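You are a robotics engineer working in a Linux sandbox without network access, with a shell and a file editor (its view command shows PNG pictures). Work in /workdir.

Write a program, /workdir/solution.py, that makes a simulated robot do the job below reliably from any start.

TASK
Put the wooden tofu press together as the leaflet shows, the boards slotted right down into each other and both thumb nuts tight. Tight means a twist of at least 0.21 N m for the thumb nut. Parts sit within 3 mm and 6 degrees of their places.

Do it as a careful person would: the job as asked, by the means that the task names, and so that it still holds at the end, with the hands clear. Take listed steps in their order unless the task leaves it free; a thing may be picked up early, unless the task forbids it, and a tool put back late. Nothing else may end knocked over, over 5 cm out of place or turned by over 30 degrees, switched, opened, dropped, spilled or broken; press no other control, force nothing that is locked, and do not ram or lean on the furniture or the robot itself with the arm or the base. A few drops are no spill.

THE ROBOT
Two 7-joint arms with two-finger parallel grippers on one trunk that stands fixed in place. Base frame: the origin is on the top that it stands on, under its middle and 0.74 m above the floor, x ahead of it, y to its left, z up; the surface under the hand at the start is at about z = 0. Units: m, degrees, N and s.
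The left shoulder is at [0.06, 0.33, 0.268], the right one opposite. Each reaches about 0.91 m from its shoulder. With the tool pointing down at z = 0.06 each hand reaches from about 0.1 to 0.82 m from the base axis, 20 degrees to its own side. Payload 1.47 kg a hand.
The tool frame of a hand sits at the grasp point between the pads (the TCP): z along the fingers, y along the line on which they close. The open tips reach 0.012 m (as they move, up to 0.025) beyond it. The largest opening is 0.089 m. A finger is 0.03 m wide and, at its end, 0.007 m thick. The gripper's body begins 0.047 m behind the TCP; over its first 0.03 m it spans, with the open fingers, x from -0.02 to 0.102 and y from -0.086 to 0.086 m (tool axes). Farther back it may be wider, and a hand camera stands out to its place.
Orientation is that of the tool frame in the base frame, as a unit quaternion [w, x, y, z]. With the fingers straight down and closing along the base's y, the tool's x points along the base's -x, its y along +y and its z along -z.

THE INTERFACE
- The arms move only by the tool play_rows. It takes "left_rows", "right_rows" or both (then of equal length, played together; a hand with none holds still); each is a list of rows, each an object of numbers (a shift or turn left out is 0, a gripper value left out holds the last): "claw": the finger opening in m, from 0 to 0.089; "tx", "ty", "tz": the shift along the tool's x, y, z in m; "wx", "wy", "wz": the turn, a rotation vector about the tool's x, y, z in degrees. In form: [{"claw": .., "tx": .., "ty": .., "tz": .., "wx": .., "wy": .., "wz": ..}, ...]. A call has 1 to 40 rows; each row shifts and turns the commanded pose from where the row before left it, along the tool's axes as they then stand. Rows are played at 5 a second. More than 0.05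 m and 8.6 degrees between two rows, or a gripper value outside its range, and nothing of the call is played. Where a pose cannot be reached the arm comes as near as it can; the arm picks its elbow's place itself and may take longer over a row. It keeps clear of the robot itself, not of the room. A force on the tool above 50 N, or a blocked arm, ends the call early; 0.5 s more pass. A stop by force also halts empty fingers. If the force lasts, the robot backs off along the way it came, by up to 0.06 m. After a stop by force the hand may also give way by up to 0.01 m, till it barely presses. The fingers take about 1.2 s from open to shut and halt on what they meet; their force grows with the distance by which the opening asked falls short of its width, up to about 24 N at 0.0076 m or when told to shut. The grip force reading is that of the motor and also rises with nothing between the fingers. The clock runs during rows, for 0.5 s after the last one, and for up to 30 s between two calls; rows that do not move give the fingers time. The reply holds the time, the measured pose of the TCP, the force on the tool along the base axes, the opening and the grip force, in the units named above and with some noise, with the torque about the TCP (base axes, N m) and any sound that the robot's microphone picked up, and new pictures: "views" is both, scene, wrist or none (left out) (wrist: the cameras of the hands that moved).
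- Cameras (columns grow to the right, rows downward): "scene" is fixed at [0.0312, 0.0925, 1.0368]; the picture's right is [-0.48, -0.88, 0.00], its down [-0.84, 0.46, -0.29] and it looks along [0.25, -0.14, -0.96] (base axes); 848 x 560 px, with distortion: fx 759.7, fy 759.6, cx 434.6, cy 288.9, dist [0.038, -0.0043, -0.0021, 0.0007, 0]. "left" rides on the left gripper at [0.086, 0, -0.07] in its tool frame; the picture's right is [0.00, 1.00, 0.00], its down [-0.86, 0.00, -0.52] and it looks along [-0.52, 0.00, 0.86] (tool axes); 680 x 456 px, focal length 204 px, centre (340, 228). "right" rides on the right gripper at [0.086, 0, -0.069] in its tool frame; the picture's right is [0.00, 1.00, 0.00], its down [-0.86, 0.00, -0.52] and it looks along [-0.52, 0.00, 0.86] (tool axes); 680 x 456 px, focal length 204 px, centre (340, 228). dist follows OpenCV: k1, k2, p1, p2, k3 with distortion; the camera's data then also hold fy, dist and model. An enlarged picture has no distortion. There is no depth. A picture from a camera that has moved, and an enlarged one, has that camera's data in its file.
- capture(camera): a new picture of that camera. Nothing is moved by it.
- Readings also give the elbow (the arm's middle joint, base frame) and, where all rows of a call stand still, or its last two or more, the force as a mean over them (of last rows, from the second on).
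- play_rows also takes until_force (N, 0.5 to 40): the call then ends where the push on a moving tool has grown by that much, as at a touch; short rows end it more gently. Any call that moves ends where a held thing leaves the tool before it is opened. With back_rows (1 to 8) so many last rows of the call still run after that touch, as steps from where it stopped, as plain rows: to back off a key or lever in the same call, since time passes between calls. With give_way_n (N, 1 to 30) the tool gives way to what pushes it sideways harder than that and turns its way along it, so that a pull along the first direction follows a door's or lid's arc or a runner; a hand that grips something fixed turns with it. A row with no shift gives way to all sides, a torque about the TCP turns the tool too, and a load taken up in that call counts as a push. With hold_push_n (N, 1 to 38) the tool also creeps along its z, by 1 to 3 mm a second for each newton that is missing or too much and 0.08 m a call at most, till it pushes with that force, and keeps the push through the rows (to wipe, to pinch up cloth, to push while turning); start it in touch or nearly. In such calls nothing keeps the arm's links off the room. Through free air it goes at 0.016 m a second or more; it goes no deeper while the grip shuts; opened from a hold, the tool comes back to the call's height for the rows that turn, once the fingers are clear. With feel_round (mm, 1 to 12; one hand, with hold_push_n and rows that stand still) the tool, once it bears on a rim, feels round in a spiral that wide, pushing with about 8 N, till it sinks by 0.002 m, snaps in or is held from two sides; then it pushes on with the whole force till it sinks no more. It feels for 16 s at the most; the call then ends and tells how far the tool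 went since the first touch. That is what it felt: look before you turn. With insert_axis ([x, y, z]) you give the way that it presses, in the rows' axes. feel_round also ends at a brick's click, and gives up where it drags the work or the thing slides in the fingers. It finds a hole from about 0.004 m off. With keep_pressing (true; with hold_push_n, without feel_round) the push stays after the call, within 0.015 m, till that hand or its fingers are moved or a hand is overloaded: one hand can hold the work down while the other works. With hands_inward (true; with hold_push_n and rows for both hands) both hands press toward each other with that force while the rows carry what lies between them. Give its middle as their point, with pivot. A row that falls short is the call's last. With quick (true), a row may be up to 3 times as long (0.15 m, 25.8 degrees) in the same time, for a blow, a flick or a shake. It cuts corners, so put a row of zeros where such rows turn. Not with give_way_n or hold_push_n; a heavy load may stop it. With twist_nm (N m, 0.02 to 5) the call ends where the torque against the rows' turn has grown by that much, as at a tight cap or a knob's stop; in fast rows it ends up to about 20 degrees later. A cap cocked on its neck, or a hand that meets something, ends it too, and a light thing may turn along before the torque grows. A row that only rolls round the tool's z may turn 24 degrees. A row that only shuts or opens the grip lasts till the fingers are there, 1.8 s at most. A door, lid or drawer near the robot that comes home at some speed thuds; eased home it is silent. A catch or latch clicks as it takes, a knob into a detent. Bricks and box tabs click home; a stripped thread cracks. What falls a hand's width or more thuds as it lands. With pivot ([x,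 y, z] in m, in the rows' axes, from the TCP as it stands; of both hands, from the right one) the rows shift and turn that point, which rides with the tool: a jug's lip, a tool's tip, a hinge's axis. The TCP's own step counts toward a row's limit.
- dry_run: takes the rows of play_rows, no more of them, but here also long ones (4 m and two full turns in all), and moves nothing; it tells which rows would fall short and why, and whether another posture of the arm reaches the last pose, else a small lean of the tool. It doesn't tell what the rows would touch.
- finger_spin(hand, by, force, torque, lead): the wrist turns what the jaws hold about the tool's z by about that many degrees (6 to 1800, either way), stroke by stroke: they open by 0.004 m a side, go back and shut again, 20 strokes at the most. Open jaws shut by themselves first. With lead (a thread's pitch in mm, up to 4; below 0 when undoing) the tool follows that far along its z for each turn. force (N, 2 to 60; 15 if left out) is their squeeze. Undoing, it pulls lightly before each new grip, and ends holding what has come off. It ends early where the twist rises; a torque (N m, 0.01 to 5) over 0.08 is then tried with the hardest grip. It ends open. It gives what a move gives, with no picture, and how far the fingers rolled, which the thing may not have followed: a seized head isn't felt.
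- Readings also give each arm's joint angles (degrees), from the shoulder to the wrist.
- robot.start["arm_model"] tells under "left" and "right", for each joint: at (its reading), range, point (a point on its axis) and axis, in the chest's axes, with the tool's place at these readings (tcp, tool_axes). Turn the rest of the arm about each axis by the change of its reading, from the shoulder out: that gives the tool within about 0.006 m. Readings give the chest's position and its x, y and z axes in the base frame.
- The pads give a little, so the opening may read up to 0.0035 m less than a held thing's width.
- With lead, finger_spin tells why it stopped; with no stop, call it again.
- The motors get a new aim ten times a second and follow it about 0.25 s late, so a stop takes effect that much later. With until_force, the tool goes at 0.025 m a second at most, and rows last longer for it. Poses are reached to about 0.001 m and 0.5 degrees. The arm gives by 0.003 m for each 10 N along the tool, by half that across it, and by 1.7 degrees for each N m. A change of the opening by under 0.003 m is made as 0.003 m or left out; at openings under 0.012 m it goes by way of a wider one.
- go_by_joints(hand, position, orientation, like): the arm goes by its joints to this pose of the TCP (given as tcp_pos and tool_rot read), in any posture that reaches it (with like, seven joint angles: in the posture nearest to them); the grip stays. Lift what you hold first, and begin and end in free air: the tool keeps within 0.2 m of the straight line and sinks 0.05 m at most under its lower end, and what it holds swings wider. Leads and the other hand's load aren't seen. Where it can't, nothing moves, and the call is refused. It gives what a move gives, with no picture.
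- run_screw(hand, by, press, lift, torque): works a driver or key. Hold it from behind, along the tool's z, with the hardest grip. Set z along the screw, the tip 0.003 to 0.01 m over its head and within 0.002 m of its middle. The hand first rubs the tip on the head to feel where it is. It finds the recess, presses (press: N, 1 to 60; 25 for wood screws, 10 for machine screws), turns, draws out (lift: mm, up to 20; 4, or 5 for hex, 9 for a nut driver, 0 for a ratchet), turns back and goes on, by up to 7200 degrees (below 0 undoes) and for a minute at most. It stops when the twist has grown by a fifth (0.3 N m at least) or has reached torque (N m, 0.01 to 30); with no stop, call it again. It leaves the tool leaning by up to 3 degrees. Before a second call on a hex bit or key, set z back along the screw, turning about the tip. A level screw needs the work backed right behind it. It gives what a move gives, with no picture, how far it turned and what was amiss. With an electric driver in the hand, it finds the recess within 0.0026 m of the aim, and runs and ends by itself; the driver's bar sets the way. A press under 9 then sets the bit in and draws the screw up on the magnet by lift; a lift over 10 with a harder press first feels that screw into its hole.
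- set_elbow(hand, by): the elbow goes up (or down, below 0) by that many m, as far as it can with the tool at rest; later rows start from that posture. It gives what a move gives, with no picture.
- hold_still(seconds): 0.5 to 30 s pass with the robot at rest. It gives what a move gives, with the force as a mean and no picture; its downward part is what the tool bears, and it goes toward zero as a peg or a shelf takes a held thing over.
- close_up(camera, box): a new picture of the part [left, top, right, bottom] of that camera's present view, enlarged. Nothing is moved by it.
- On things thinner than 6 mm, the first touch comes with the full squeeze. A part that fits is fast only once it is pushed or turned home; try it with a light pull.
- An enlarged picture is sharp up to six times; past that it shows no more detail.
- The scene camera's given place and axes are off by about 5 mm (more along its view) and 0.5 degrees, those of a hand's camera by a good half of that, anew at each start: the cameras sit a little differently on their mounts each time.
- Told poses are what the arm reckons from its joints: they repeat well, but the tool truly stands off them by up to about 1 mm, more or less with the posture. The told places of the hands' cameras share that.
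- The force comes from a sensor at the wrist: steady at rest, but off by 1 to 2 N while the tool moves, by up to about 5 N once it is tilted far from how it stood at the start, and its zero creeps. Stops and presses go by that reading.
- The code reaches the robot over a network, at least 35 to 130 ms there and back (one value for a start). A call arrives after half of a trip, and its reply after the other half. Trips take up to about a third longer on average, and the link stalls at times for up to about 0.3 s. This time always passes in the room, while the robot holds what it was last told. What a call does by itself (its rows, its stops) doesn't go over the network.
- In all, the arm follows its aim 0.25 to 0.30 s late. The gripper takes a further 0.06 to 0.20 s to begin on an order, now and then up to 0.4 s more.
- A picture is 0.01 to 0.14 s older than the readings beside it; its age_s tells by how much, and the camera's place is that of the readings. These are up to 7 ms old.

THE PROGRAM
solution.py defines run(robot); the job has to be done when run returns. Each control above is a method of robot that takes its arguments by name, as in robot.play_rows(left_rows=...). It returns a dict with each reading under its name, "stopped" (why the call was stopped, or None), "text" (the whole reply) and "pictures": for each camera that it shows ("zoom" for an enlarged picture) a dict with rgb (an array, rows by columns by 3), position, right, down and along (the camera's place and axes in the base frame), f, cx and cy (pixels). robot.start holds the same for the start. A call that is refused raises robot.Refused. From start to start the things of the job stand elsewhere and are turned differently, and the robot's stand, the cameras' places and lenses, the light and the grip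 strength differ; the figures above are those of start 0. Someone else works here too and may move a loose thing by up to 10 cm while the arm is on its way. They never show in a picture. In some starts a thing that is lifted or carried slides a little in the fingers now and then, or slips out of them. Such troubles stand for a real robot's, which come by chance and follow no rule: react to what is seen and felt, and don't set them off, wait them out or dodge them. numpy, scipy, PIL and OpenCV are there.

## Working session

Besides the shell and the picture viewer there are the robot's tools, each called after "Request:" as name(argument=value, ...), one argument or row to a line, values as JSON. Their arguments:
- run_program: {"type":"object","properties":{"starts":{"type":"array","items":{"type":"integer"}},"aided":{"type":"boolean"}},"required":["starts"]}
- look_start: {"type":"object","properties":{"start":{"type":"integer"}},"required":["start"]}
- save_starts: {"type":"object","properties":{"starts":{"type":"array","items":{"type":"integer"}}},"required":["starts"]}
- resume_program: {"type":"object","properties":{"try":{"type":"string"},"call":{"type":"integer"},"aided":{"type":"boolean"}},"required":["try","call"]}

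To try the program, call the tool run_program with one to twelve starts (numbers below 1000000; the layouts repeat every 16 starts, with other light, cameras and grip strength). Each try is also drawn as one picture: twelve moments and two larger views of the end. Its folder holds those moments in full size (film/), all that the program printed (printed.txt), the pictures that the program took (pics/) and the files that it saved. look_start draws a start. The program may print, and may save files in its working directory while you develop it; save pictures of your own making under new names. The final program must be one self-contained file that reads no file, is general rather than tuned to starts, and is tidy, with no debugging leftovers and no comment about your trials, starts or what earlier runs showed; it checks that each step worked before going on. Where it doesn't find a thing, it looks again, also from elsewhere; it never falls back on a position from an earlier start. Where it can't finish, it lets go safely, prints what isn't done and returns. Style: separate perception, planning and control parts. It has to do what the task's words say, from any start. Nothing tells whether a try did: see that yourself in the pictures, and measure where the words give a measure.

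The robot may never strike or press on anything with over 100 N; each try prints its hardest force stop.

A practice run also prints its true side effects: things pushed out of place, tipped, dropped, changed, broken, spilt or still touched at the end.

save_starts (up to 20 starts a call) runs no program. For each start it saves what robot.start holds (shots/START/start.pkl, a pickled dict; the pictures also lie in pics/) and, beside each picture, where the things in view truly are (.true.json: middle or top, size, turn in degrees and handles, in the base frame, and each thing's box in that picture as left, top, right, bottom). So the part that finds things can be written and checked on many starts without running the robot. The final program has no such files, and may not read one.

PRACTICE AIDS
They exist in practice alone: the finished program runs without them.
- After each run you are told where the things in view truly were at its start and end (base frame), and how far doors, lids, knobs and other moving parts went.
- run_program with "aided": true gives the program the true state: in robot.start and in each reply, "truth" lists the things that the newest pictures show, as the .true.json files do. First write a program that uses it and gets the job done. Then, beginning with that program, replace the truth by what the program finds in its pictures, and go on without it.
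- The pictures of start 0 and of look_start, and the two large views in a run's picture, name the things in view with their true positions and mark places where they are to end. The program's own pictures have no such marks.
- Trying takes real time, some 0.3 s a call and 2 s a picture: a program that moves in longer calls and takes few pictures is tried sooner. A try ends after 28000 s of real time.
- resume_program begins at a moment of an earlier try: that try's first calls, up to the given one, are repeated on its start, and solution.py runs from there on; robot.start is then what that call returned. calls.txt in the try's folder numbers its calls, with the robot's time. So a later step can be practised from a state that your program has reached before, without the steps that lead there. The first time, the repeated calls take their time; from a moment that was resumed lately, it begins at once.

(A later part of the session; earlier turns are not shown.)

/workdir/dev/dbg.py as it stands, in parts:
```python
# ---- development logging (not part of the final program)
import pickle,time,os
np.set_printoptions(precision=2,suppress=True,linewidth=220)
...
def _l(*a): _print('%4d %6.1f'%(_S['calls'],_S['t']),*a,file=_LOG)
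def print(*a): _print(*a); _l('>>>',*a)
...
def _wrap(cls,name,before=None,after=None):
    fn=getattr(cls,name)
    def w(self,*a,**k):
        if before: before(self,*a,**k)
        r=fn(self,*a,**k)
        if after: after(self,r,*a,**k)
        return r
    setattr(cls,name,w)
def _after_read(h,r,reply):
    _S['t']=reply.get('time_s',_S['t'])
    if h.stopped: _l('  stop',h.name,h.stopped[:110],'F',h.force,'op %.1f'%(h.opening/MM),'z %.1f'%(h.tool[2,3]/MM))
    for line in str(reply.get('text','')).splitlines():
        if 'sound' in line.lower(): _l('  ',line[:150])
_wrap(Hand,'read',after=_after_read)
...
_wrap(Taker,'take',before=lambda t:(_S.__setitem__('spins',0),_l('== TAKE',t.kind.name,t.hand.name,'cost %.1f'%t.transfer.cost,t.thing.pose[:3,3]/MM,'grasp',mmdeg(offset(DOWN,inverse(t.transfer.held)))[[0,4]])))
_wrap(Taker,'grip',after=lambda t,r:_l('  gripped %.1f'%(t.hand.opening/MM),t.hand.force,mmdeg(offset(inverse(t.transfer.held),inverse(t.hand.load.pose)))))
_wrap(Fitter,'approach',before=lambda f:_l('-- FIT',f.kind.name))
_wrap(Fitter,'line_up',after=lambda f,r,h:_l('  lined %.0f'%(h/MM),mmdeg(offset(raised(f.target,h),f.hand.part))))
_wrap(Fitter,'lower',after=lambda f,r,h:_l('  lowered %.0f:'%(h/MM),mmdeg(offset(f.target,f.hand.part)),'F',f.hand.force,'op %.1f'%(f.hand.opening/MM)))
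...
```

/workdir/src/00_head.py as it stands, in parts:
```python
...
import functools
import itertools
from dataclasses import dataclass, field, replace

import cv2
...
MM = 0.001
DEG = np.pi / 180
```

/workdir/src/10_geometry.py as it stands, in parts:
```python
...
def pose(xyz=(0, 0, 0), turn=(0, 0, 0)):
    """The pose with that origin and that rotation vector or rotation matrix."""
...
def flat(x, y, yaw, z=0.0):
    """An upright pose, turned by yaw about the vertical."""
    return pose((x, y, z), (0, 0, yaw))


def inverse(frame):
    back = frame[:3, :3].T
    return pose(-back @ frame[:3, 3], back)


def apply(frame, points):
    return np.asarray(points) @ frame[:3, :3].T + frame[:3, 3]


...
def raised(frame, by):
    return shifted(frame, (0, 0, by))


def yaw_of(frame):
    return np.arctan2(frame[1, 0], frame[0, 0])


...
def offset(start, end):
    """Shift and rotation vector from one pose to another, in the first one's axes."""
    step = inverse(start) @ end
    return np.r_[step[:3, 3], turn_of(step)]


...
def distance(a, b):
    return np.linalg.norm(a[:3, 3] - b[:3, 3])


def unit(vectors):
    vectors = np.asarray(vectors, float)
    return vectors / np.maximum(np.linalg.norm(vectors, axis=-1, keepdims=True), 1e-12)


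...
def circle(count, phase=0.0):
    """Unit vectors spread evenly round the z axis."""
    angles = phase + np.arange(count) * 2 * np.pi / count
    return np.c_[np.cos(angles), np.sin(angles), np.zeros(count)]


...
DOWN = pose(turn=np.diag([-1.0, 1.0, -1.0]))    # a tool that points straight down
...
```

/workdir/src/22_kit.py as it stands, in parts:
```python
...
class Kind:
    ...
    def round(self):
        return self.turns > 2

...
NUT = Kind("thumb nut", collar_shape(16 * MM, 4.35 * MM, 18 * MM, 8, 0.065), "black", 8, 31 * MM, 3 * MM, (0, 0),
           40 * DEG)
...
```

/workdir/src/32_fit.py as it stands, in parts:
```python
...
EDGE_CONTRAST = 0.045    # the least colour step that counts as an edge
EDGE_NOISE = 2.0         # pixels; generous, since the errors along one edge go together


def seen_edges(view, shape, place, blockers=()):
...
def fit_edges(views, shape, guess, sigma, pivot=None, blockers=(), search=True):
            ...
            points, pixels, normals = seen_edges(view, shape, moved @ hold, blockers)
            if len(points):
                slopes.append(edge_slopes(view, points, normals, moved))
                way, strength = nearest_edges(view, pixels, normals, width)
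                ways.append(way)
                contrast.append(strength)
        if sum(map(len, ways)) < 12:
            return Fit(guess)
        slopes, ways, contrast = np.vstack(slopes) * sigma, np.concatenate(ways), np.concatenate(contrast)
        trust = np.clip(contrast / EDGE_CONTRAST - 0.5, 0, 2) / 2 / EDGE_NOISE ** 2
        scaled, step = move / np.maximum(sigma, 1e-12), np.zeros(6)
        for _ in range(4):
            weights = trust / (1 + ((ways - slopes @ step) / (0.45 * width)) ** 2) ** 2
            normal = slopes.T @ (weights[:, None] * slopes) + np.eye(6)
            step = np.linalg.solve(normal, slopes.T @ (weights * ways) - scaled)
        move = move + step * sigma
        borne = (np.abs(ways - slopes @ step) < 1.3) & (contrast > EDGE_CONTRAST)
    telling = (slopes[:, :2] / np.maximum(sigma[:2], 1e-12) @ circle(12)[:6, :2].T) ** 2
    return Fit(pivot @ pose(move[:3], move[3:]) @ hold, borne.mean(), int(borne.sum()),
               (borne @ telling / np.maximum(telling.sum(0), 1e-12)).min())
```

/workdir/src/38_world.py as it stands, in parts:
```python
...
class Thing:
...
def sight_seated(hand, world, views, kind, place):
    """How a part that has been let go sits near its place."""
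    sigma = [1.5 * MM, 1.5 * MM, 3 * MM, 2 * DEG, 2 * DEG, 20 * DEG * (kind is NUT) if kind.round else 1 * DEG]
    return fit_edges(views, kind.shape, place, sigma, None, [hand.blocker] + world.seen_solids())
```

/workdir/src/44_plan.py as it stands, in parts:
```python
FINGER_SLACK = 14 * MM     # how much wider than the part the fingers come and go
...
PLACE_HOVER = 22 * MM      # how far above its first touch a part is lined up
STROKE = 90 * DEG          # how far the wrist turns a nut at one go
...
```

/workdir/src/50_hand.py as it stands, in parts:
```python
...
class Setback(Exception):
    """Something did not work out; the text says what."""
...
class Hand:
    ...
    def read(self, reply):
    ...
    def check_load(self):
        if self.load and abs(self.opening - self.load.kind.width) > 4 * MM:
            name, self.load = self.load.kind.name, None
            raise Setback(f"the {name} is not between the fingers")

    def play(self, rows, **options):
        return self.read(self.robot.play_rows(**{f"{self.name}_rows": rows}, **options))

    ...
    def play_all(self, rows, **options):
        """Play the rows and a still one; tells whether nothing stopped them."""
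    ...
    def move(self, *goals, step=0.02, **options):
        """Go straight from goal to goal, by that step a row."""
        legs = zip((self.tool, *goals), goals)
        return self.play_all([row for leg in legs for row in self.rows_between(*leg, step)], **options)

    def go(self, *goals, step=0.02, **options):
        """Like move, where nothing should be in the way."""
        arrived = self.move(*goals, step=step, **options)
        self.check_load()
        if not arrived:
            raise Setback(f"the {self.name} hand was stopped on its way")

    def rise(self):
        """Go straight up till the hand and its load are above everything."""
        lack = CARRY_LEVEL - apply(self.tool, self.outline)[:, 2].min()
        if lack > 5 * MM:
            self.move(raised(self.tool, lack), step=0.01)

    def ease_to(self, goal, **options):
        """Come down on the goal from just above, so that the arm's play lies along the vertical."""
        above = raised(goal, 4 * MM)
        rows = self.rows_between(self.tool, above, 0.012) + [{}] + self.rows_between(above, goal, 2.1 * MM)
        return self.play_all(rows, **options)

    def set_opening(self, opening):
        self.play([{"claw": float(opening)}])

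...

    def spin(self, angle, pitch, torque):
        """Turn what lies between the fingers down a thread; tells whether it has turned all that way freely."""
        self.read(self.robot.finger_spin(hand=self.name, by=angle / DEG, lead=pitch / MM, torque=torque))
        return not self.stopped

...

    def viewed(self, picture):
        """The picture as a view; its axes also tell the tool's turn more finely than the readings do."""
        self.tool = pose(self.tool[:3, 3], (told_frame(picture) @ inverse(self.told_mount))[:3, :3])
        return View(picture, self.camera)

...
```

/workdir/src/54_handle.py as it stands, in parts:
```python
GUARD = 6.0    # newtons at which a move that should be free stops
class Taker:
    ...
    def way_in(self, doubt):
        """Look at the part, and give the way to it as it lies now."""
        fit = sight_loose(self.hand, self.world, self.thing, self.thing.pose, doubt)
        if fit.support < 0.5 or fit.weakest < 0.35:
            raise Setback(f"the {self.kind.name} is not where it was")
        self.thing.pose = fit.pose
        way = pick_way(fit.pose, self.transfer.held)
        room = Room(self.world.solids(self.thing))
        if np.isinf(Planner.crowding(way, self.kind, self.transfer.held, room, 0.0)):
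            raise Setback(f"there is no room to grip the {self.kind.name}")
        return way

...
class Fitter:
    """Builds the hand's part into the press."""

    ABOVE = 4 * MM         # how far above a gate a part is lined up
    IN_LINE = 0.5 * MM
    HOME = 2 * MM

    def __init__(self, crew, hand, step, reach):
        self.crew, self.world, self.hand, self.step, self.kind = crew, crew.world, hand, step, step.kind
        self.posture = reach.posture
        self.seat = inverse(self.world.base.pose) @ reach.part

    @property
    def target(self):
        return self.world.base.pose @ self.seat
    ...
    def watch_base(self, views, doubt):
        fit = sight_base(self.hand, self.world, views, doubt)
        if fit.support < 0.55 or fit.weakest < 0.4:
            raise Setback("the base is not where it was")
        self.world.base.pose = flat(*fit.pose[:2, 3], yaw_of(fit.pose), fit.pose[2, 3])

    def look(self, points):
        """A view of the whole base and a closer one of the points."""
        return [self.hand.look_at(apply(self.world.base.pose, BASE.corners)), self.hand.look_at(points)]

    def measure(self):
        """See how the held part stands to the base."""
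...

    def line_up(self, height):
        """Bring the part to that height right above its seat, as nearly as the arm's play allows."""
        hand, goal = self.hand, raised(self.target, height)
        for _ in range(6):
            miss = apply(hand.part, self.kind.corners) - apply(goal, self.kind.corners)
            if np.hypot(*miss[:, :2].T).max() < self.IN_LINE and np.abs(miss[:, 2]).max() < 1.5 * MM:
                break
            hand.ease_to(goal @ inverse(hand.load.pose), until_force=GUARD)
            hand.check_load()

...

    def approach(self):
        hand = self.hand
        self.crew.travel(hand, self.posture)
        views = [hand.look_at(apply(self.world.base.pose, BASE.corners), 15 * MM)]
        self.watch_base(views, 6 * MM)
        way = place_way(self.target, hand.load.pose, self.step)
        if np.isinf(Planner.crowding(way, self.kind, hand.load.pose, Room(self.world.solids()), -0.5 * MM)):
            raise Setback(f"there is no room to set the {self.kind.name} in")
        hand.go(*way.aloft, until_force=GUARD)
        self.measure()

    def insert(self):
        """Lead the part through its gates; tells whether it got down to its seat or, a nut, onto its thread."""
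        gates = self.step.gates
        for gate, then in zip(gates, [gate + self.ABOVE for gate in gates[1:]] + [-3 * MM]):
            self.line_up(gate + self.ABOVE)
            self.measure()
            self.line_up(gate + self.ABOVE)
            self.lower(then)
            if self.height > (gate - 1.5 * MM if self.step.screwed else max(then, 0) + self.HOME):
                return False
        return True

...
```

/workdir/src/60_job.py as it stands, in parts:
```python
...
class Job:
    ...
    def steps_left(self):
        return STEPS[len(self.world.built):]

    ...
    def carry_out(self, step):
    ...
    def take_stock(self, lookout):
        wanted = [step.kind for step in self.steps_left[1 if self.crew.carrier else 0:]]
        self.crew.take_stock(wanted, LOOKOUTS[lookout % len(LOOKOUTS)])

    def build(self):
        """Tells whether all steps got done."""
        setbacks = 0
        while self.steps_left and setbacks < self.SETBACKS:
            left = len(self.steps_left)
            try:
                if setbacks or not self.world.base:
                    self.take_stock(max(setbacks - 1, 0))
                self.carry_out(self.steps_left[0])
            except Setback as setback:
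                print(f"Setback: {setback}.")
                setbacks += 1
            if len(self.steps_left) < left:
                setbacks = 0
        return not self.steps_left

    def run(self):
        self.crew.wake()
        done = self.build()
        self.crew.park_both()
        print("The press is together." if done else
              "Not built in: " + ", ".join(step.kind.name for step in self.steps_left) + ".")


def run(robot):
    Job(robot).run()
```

```bash
cd /workdir; cat > dev/ed.py <<'E'
def sub(p,a,b,n=1):
    p='/workdir/src/'+p; s=open(p).read(); assert s.count(a)>=1,(p,a); open(p,'w').write(s.replace(a,b) if n==0 else s.replace(a,b,n))
def cut(p,a,b,new):
    p='/workdir/src/'+p; s=open(p).read(); i=s.index(a); j=s.index(b,i) if b else len(s); open(p,'w').write(s[:i]+new+s[j:])
E
python3 - <<'E'
exec(open('/workdir/dev/ed.py').read())
sub('32_fit.py','''errors along one edge go together
''','''errors along one edge go together
SHAPE_ERROR = 0.3 * MM
''')
sub('32_fit.py','''        slopes, ways, contrast = np.vstack(slopes) * sigma, np.concatenate(ways), np.concatenate(contrast)
        trust = np.clip(contrast / EDGE_CONTRAST - 0.5, 0, 2) / 2 / EDGE_NOISE ** 2
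''','''        shifts = np.vstack(slopes)[:, :3]
        slopes, ways, contrast = np.vstack(slopes) * sigma, np.concatenate(ways), np.concatenate(contrast)
        variance = EDGE_NOISE ** 2 + ((SHAPE_ERROR * shifts) ** 2).sum(1)
        trust = np.clip(contrast / EDGE_CONTRAST - 0.5, 0, 2) / 2 / variance
''')
sub('32_fit.py','''(slopes[:, :2] / np.maximum(sigma[:2], 1e-12) @ circle(12)[:6, :2].T) ** 2''','''(unit(shifts) @ circle(12)[:6].T) ** 2''')
sub('38_world.py','''sigma = [1.5 * MM, 1.5 * MM, 3 * MM, 2 * DEG, 2 * DEG,''','''sigma = [0.7 * MM, 0.7 * MM, 2.5 * MM, 1 * DEG, 1 * DEG,''')
cut('50_hand.py','    def spin(self','    def viewed(self','''    def roll(self, angle, first=(), **options):
        """Turn briskly about the tool's axis, after the rows given first; tells whether nothing stopped that."""
        count = int(abs(angle) / (24 * DEG)) + 1
        return self.play_all([*first] + [{"wz": angle / DEG / count}] * count, **options)

    def feel_round(self, push):
        """Push straight down and feel for the way in."""
        self.play([{}] * 10, hold_push_n=push, feel_round=2, insert_axis=(-self.tool[2, :3]).tolist())

    def mean_twist(self, count):
        """The torque with which the tool turns something about its axis, as a mean of readings at rest."""
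        twists = []
        for _ in range(count):
            self.play([{}])
            twists.append(self.twist)
        return np.mean(twists)

''')
cut('54_handle.py','    def line_up(self','    def approach(self','''    def line_up(self, height, aside):
        """Bring the part to that height above its seat, as nearly as the arm's play allows."""
        hand, goal = self.hand, self.target @ pose((*aside, height))
        for _ in range(6):
            miss = apply(hand.part, self.kind.corners) - apply(goal, self.kind.corners)
            if np.hypot(*miss[:, :2].T).max() < self.IN_LINE and np.abs(miss[:, 2]).max() < 1.5 * MM:
                break
            hand.ease_to(goal @ inverse(hand.load.pose), until_force=GUARD)
            hand.check_load()

    def lower(self, height):
        """Go straight down to that height above the seat, or till the part meets something, and look."""
        hand = self.hand
        hand.move(raised(hand.tool, height - self.height), step=1.5 * MM, until_force=self.step.push)
        hand.check_load()
        self.measure()

''')
cut('54_handle.py','    def insert(self',None,'''    def insert(self, aside):
        """Lead the part through its gates; tells whether it got down to its seat or, a nut, onto its thread."""
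        gates = self.step.gates
        self.line_up(gates[0] + self.ABOVE, aside)
        self.measure()
        for gate, then in zip(gates, [gate + self.ABOVE for gate in gates[1:]] + [-3 * MM]):
            enough = gate - MM if self.step.screwed else max(then, 0) + self.HOME
            self.line_up(gate + self.ABOVE, aside)
            self.lower(then)
            if self.height > enough and self.step.push >= self.FIRM:
                self.hand.feel_round(self.step.push)
                self.lower(then)
            if self.height > enough:
                return False
        return True

    def let_go(self):
        hand = self.hand
        hand.set_opening(self.kind.width + FINGER_SLACK)
        hand.load = None

    def check(self):
        """Look from above at how the part sits."""
        hand = self.hand
        hand.go(raised(hand.tool, self.step.gates[0] + PLACE_HOVER), step=0.005, until_force=GUARD)
        views = self.look(apply(self.target, self.kind.corners))
        self.world.built.append(Thing(self.kind, self.seat))
        self.watch_base(views, 2 * MM)
        self.world.built.pop()
        fit = sight_seated(hand, self.world, views, self.kind, self.target)
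        self.world.built.append(Thing(self.kind, self.seat))
        hand.rise()

    def build_in(self):
        self.approach()
        for aside in self.ASIDES:
            if self.insert(aside):
                break
            self.hand.go(raised(self.hand.tool, self.step.gates[0] + self.ABOVE - self.height), step=0.003)
        else:
            raise Setback(f"the {self.kind.name} does not go in")
        if self.step.screwed:
            Screwer(self.hand, self.target).screw_home()
        self.let_go()
        self.check()


class Screwer:
    """Runs the hand's nut, which rests on its thread, down to its seat and tightens it."""

    PUSH = 5.0         # N; keeps the base from turning along, and takes little from the grip
    TIGHT = 0.21       # N m
    AMPLE = 0.32
    OPEN = 40 * MM

    def __init__(self, hand, seat):
        self.hand = hand
        self.start = flat(*seat[:2, 3], yaw_of(hand.tool) - np.pi, (seat @ inverse(hand.load.pose))[2, 3]) @ DOWN

    def turn_back(self):
        hand = self.hand
        hand.roll(offset(hand.tool, self.start)[5], [{"claw": self.OPEN}])
        if distance(hand.tool, self.start) > MM:
            hand.ease_to(self.start)

    def brisk_stroke(self):
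        """Tells whether the nut turned freely."""
        free = self.hand.roll(STROKE, [{"claw": 0.0}], twist_nm=0.12)
        self.turn_back()
        return free

    def slow_stroke(self):
        """Turn till the torque is ample or the pads ride up over the nut's lobes; gives the torque that it bore."""
        hand, step, window = self.hand, 2.5 * DEG, 4
        at_rest, twists = hand.mean_twist(5), []
        hand.set_opening(0.0)
        narrowest = hand.opening
        hand.play([{}] * 4, hold_push_n=self.PUSH)
        while len(twists) * step < STROKE:
            hand.play([{"wz": step / DEG}, {}], hold_push_n=self.PUSH)
            twists.append(hand.twist - at_rest)
            narrowest = min(narrowest, hand.opening)
            borne = np.convolve(twists, np.ones(window) / window)
            slipping = narrowest < NUT.width + 0.3 * MM and hand.opening > narrowest + 0.7 * MM
            if slipping or borne.max() > self.AMPLE or (borne > 0.15).sum() * step > 50 * DEG:
                break
        self.turn_back()
        return borne.max()

    def screw_home(self):
        hand = self.hand
        hand.play_all([{"wz": STROKE / DEG / 12, "tz": 0.1 * MM}] * 12, twist_nm=0.15)
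        hand.load = None
        self.turn_back()
        resisted = 0
        for _ in range(45):
            if resisted or not self.brisk_stroke():
                borne = self.slow_stroke()
                resisted += borne > 0.15
                if borne > self.TIGHT + 0.03 or (resisted > 2 and borne > self.TIGHT):
                    return
                if resisted > 4:
                    break
        raise Setback("the thumb nut does not get tight")
''')
sub('54_handle.py','''    HOME = 2 * MM
''','''    HOME = 2.5 * MM
    FIRM = 8.0             # N; a part that bears this push can feel for its way in
    ASIDES = np.array([(0, 0), (0, 0), (1, 0), (-1, 0), (0, 1), (0, -1)]) * 0.7 * MM
''')
sub('54_handle.py','fit.support < 0.55 or fit.weakest < 0.4','fit.support < 0.5 or fit.weakest < 0.35')
cut('60_job.py','    def build(self','    def run(self','''    def build(self):
        """Tells whether all steps got done."""
        setbacks, in_doubt = Counter(), True
        while self.steps_left and setbacks[self.steps_left[0]] < self.SETBACKS:
            step = self.steps_left[0]
            try:
                if in_doubt:
                    self.take_stock(max(setbacks[step] - 1, 0))
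                in_doubt = False
                self.carry_out(step)
            except Setback as setback:
                print(f"Setback: {setback}.")
                setbacks[step] += 1
                in_doubt = True
        return not self.steps_left

''')
sub('00_head.py','import itertools\n','import itertools\nfrom collections import Counter\n')
p='/workdir/dev/dbg.py'; s=open(p).read()
s=s.replace('''    for line in str(reply.get('text','')).splitlines():
        if 'sound' in line.lower(): _l('  ',line[:150])''','''    if reply.get('heard'): _l('  HEARD',reply['heard'])
    _S['grip']=reply.get(h.name+'_gripper_force')''')
import re
s=re.sub(r"_wrap\(Hand,'mean_twist'.*\n_wrap\(Hand,'spin'.*\n",'''def _after_play(h,r,rows,**k):
    if 'hold_push_n' in k and 'wz' in rows[0]: _S.setdefault('tw',[]).append((h.twist,h.opening,h.force[2]))
_wrap(Hand,'play',after=_after_play)
_wrap(Hand,'mean_twist',after=lambda h,r,c:_S.__setitem__('rest',r))
_wrap(Screwer,'brisk_stroke',after=lambda s,r:_S.__setitem__('spins',_S.get('spins',0)+1))
def _after_slow(s,r):
    t=np.array(_S.pop('tw')); _l('  SLOW after',_S.get('spins'),'borne %.3f'%r,'rest %.3f'%_S['rest'],'tw',' '.join('%d'%round(100*(x-_S['rest'])) for x in t[:,0]),'| op',' '.join('%d'%round(x*1e4-300) for x in t[:,1]),'| Fz %.1f'%t[:,2].mean())
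_wrap(Screwer,'slow_stroke',after=_after_slow)
''',s)
s=s.replace("after=lambda f,r,h:_l('  lined","after=lambda f,r,h,a:_l('  lined").replace("'  gripped %.1f'%(t.hand.opening/MM),t.hand.force","'  gripped %.1f'%(t.hand.opening/MM),_S['grip']")
s=s.replace("_l('  stop',h.name,h.stopped[:110]","_l('  stop',h.name,re.sub(r'stopped in | \\(\\w+ hand\\)|the force on the tool changed by as much as was asked|; the commanded.*','',h.stopped)[:90]").replace('import pickle,time,os','import pickle,time,os,re')
open(p,'w').write(s)
E
python3 dev/build.py dev/dbg.py
```

```text
2075 lines
```

Request:
run_program(
  starts=[49,50,51,52],
)

```text
start 49: the program ran to its end; ended at 1264 s after 790 calls; force stops 0; side effects: none; picture: runs/030_start49/film.png
truly, at the start (base frame, m): tofu press base middle [0.199, 0.028, 0.067], turned -20.0 degrees; drain plate middle [0.26, 0.236, 0.006], turned -56.0 degrees; long side board middle [0.328, -0.145, 0.04], turned 174.0 degrees; short end board middle [0.307, -0.281, 0.035], turned -167.0 degrees; long side board middle [0.323, -0.187, 0.04], turned 174.0 degrees; short end board middle [0.317, -0.322, 0.035], turned -167.0 degrees; wooden plunger middle [0.42, 0.226, 0.029], turned -118.0 degrees; press bar middle [0.381, 0.014, 0.007], turned -78.0 degrees; rubber buffer middle [0.185, -0.115, 0.008], turned 107.0 degrees; rubber buffer middle [0.112, 0.188, 0.008], turned 31.0 degrees; thumb nut middle [0.079, -0.102, 0.009], turned 173.0 degrees; thumb nut middle [0.083, -0.153, 0.009], turned 99.0 degrees; long board rack middle [0.325, -0.166, 0.01], turned -96.0 degrees; iron pot prong middle [0.345, 0.425, 0.044], turned -180.0 degrees; iron pot prong middle [0.345, 0.465, 0.044], turned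 -180.0 degrees; leaflet middle [0.593, 0.09, 0.133], turned -90.0 degrees
truly, at the end (base frame, m): tofu press base middle [0.199, 0.029, 0.067], turned -20.0 degrees; drain plate middle [0.198, 0.029, 0.029], turned -20.0 degrees; long side board middle [0.187, -0.002, 0.043], turned 160.0 degrees; short end board middle [0.148, 0.048, 0.048], turned -110.0 degrees; long side board middle [0.307, 0.255, 0.03], turned 61.0 degrees; short end board middle [0.249, 0.011, 0.048], turned -110.0 degrees; wooden plunger middle [0.2, 0.029, 0.064], turned 160.0 degrees; press bar middle [0.199, 0.03, 0.102], turned -20.0 degrees; rubber buffer middle [0.281, -0.001, 0.117], turned -138.0 degrees; rubber buffer middle [0.116, 0.06, 0.117], turned 145.0 degrees; thumb nut middle [0.281, -0.001, 0.134], turned 176.0 degrees; thumb nut middle [0.116, 0.06, 0.134], turned 169.0 degrees
Setback: the drain plate is not between the fingers.
Setback: the drain plate is not between the fingers.
Setback: the short board does not go in.
Setback: the right hand was stopped on its way.
The press is together.

start 50: the program ran to its end; ended at 629 s after 415 calls; force stops 0; side effects: tp buffer1 is still touched; picture: runs/030_start50/film.png
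truly, at the start (base frame, m): tofu press base middle [0.211, -0.056, 0.067], turned -90.0 degrees; drain plate middle [0.203, 0.185, 0.006], turned 130.0 degrees; long side board middle [0.271, -0.213, 0.04], turned 176.0 degrees; short end board middle [0.267, -0.344, 0.035], turned 170.0 degrees; long side board middle [0.268, -0.255, 0.04], turned 176.0 degrees; short end board middle [0.259, -0.385, 0.035], turned 170.0 degrees; wooden plunger middle [0.346, 0.179, 0.029], turned 13.0 degrees; press bar middle [0.329, -0.044, 0.007], turned 79.0 degrees; rubber buffer middle [-0.031, 0.235, 0.008], turned 0.0 degrees; rubber buffer middle [0.198, 0.091, 0.008], turned -7.0 degrees; thumb nut middle [0.039, -0.095, 0.009], turned -53.0 degrees; thumb nut middle [0.147, -0.223, 0.009], turned 81.0 degrees; leaflet middle [0.545, -0.019, 0.133], turned -97.0 degrees; long board rack middle [0.27, -0.234, 0.01], turned -94.0 degrees; short board rack middle [0.263, -0.364, 0.01], turned -100.0 degrees
truly, at the end (base frame, m): tofu press base middle [0.211, -0.056, 0.067], turned -90.0 degrees; long side board middle [0.245, -0.057, 0.043], turned 90.0 degrees; short end board middle [0.211, -0.111, 0.048], turned -180.0 degrees; long side board middle [0.177, -0.057, 0.043], turned 90.0 degrees; short end board middle [0.211, -0.003, 0.048], turned -180.0 degrees; wooden plunger middle [0.211, -0.058, 0.064], turned -90.0 degrees; press bar middle [0.211, -0.057, 0.102], turned 90.0 degrees; rubber buffer middle [-0.031, 0.235, 0.008], turned 0.0 degrees; rubber buffer middle [0.396, -0.358, 0.601], turned -98.0 degrees; thumb nut middle [0.039, -0.095, 0.009], turned -53.0 degrees; thumb nut middle [0.147, -0.223, 0.009], turned 81.0 degrees
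Setback: the base is not where it was.
Setback: the base is not where it was.
Setback: the base is not where it was.
Setback: the base is not where it was.
Setback: the base is not where it was.
Setback: the base is not where it was.
Not built in: buffer, buffer, thumb nut, thumb nut.

start 51: the program ran to its end; ended at 666 s after 419 calls; force stops 0; side effects: tp buffer0 is still touched; picture: runs/030_start51/film.png
truly, at the start (base frame, m): tofu press base middle [0.273, 0.028, 0.067], turned -80.0 degrees; drain plate middle [0.069, 0.206, 0.006], turned -75.0 degrees; long side board middle [0.36, -0.144, 0.04], turned -169.0 degrees; short end board middle [0.317, -0.276, 0.035], turned -176.0 degrees; long side board middle [0.368, -0.185, 0.04], turned -169.0 degrees; short end board middle [0.319, -0.318, 0.035], turned -176.0 degrees; wooden plunger middle [0.348, 0.27, 0.029], turned 160.0 degrees; press bar middle [0.408, 0.068, 0.007], turned -86.0 degrees; rubber buffer middle [0.148, 0.046, 0.008], turned 154.0 degrees; thumb nut middle [0.12, -0.142, 0.009], turned 148.0 degrees; thumb nut middle [0.169, -0.233, 0.009], turned 76.0 degrees; long board rack middle [0.364, -0.165, 0.01], turned -79.0 degrees; leaflet middle [0.593, 0.036, 0.133], turned -87.0 degrees; short board rack middle [0.318, -0.297, 0.01], turned -86.0 degrees; iron pot prong middle [0.345, 0.425, 0.044], turned -180.0 degrees; iron pot prong middle [0.345, 0.465, 0.044], turned -180.0 degrees
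truly, at the end (base frame, m): tofu press base middle [0.273, 0.029, 0.067], turned -80.0 degrees; long side board middle [0.24, 0.023, 0.043], turned -80.0 degrees; short end board middle [0.283, -0.025, 0.048], turned -170.0 degrees; long side board middle [0.307, 0.035, 0.043], turned -80.0 degrees; short end board middle [0.265, 0.082, 0.048], turned -170.0 degrees; wooden plunger middle [0.274, 0.027, 0.064], turned 100.0 degrees; press bar middle [0.274, 0.028, 0.102], turned -80.0 degrees; rubber buffer middle [0.395, -0.358, 0.603], turned 108.0 degrees; rubber buffer middle [0.074, 0.015, 0.008], turned 145.0 degrees; thumb nut middle [0.12, -0.142, 0.009], turned 148.0 degrees; thumb nut middle [0.169, -0.233, 0.009], turned 76.0 degrees
Setback: the right arm finds no free way.
Setback: the base is not where it was.
Setback: the base is not where it was.
Setback: the base is not where it was.
Setback: the base is not where it was.
Setback: the base is not where it was.
Setback: the base is not where it was.
Not built in: buffer, buffer, thumb nut, thumb nut.

start 52: the program ran to its end; ended at 955 s after 578 calls; force stops 0; side effects: none; picture: runs/030_start52/film.png
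truly, at the start (base frame, m): tofu press base middle [0.268, -0.062, 0.067], turned -102.0 degrees; drain plate middle [0.373, 0.162, 0.006], turned -34.0 degrees; long side board middle [0.378, -0.263, 0.04], turned -178.0 degrees; short end board middle [0.191, -0.402, 0.035], turned -159.0 degrees; long side board middle [0.379, -0.305, 0.04], turned -178.0 degrees; short end board middle [0.206, -0.441, 0.035], turned -159.0 degrees; wooden plunger middle [0.135, 0.213, 0.029], turned 47.0 degrees; press bar middle [0.38, -0.085, 0.007], turned -90.0 degrees; rubber buffer middle [0.422, -0.129, 0.008], turned 113.0 degrees; rubber buffer middle [0.129, -0.031, 0.008], turned 61.0 degrees; thumb nut middle [0.191, -0.275, 0.009], turned 71.0 degrees; thumb nut middle [0.314, -0.378, 0.009], turned 78.0 degrees; leaflet middle [0.554, -0.014, 0.133], turned -91.0 degrees; short board rack middle [0.199, -0.421, 0.01], turned -69.0 degrees; long board rack middle [0.379, -0.284, 0.01], turned -88.0 degrees
truly, at the end (base frame, m): tofu press base middle [0.265, -0.06, 0.067], turned -103.0 degrees; drain plate middle [0.265, -0.061, 0.029], turned -104.0 degrees; long side board middle [0.232, -0.053, 0.043], turned -104.0 degrees; short end board middle [0.278, -0.008, 0.048], turned -13.0 degrees; long side board middle [0.298, -0.068, 0.043], turned -103.0 degrees; short end board middle [0.253, -0.113, 0.048], turned 167.0 degrees; wooden plunger middle [0.265, -0.059, 0.064], turned 77.0 degrees; press bar middle [0.265, -0.061, 0.102], turned 77.0 degrees; rubber buffer middle [0.245, -0.145, 0.117], turned 55.0 degrees; rubber buffer middle [0.285, 0.024, 0.117], turned 90.0 degrees; thumb nut middle [0.286, 0.025, 0.134], turned 4.0 degrees; thumb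 nut middle [0.245, -0.146, 0.134], turned 50.0 degrees
The press is together.
```

```bash
cd /workdir; for d in runs/030_*; do echo == $d; grep -E "SLOW|>>>|real|HEARD|left the" $d/log.txt | cut -c1-260; done
```

```text
== runs/030_start49
  32   53.3   stop left row 5: the held thing left the tool F [-0.2  0.4 -0.1] op 45.1 z 40.3
  32   53.3 >>> Setback: the drain plate is not between the fingers.
  57  100.3   stop left row 5: the held thing left the tool F [0.1 0.1 0. ] op 5.9 z 109.4
  57  100.3 >>> Setback: the drain plate is not between the fingers.
 319  482.1 >>> Setback: the short board does not go in.
 336  513.0 >>> Setback: the right hand was stopped on its way.
 684 1078.4   SLOW after 24 borne 0.329 rest 0.010 tw 10 12 14 20 20 20 24 30 25 24 40 35 33 | op 13 13 13 13 13 8 8 8 8 8 8 13 13 | Fz 4.6
 783 1255.2   SLOW after 23 borne 0.330 rest 0.010 tw 13 1 16 20 24 15 25 30 37 40 | op 8 8 8 8 8 8 8 13 13 13 | Fz 4.8
 790 1263.8 >>> The press is together.
 790 1263.8 real 941 s
== runs/030_start50
 311  489.0 >>> Setback: the base is not where it was.
 330  514.0 >>> Setback: the base is not where it was.
 351  541.6 >>> Setback: the base is not where it was.
 372  569.0 >>> Setback: the base is not where it was.
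 391  595.1 >>> Setback: the base is not where it was.
 412  623.5 >>> Setback: the base is not where it was.
 415  629.1 >>> Not built in: buffer, buffer, thumb nut, thumb nut.
 415  629.1 real 497 s
== runs/030_start51
  42   72.3 >>> Setback: the right arm finds no free way.
 315  515.3 >>> Setback: the base is not where it was.
 334  541.2 >>> Setback: the base is not where it was.
 355  571.3 >>> Setback: the base is not where it was.
 376  601.6 >>> Setback: the base is not where it was.
 395  629.1 >>> Setback: the base is not where it was.
 416  659.8 >>> Setback: the base is not where it was.
 419  665.5 >>> Not built in: buffer, buffer, thumb nut, thumb nut.
 419  665.5 real 531 s
== runs/030_start52
 461  757.4   SLOW after 23 borne 0.327 rest 0.008 tw 9 11 17 18 18 22 22 29 29 29 43 | op 13 13 13 13 13 13 7 7 7 7 7 | Fz 4.7
 571  946.5   SLOW after 24 borne 0.324 rest 0.024 tw 16 15 17 23 26 31 27 27 27 28 17 26 18 14 23 35 39 34 | op 16 16 16 16 16 16 16 16 19 19 16 16 16 13 13 7 7 7 | Fz 4.8
 578  954.7 >>> The press is together.
 578  954.7 real 687 s
```

```bash
cd /workdir && ls && ls src dev runs | head -100 && wc -l src/* && nproc && free -g
```

```text
dev
mont.py
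pics
runs
shots
solution.py
src
start0
dev:
L.py
S.py
W.py
build.py
c1.py
cal.pkl
collect6.py
dbg.py
e1.py
ed.py
k0.py
lib0.py
n.txt
plan_test.py
rect.py
t.py
t2.py
t3.py
x1.py
x2.py
x3.py

runs:
002_start2
003_start2
004_start0
005_start0
006_start0
006_start12
006_start14
006_start3
006_start5
006_start7
007_start0
008_start0
009_start0
010_start9
011_start9
012_start9
013_start0
014_start0
015_start0
016_start0
017_start0
018_start0
019_start0
020_start16
020_start25
021_start32
021_start33
021_start34
021_start35
021_start36
021_start37
021_start38
021_start39
022_start40
022_start41
022_start42
022_start43
022_start44
022_start45
022_start46
022_start47
023_start0
024_start48
025_start48
026_start48
027_start48
028_start48
029_start48
030_start49
030_start50
030_start51
030_start52

src:
00_head.py
10_geometry.py
20_shape.py
22_kit.py
24_gripper.py
30_view.py
32_fit.py
34_find.py
38_world.py
40_arm.py
42_room.py
44_plan.py
50_hand.py
52_crew.py
54_handle.py
60_job.py
   20 src/00_head.py
   92 src/10_geometry.py
  156 src/20_shape.py
  180 src/22_kit.py
  103 src/24_gripper.py
   67 src/30_view.py
  119 src/32_fit.py
  131 src/34_find.py
  139 src/38_world.py
   87 src/40_arm.py
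   46 src/42_room.py
  245 src/44_plan.py
  187 src/50_hand.py
   56 src/52_crew.py
  257 src/54_handle.py
   81 src/60_job.py
 1966 total
2
               total        used        free      shared  buff/cache   available
Mem:               3           0           3           0           0           3
Swap:              0           0           0
```

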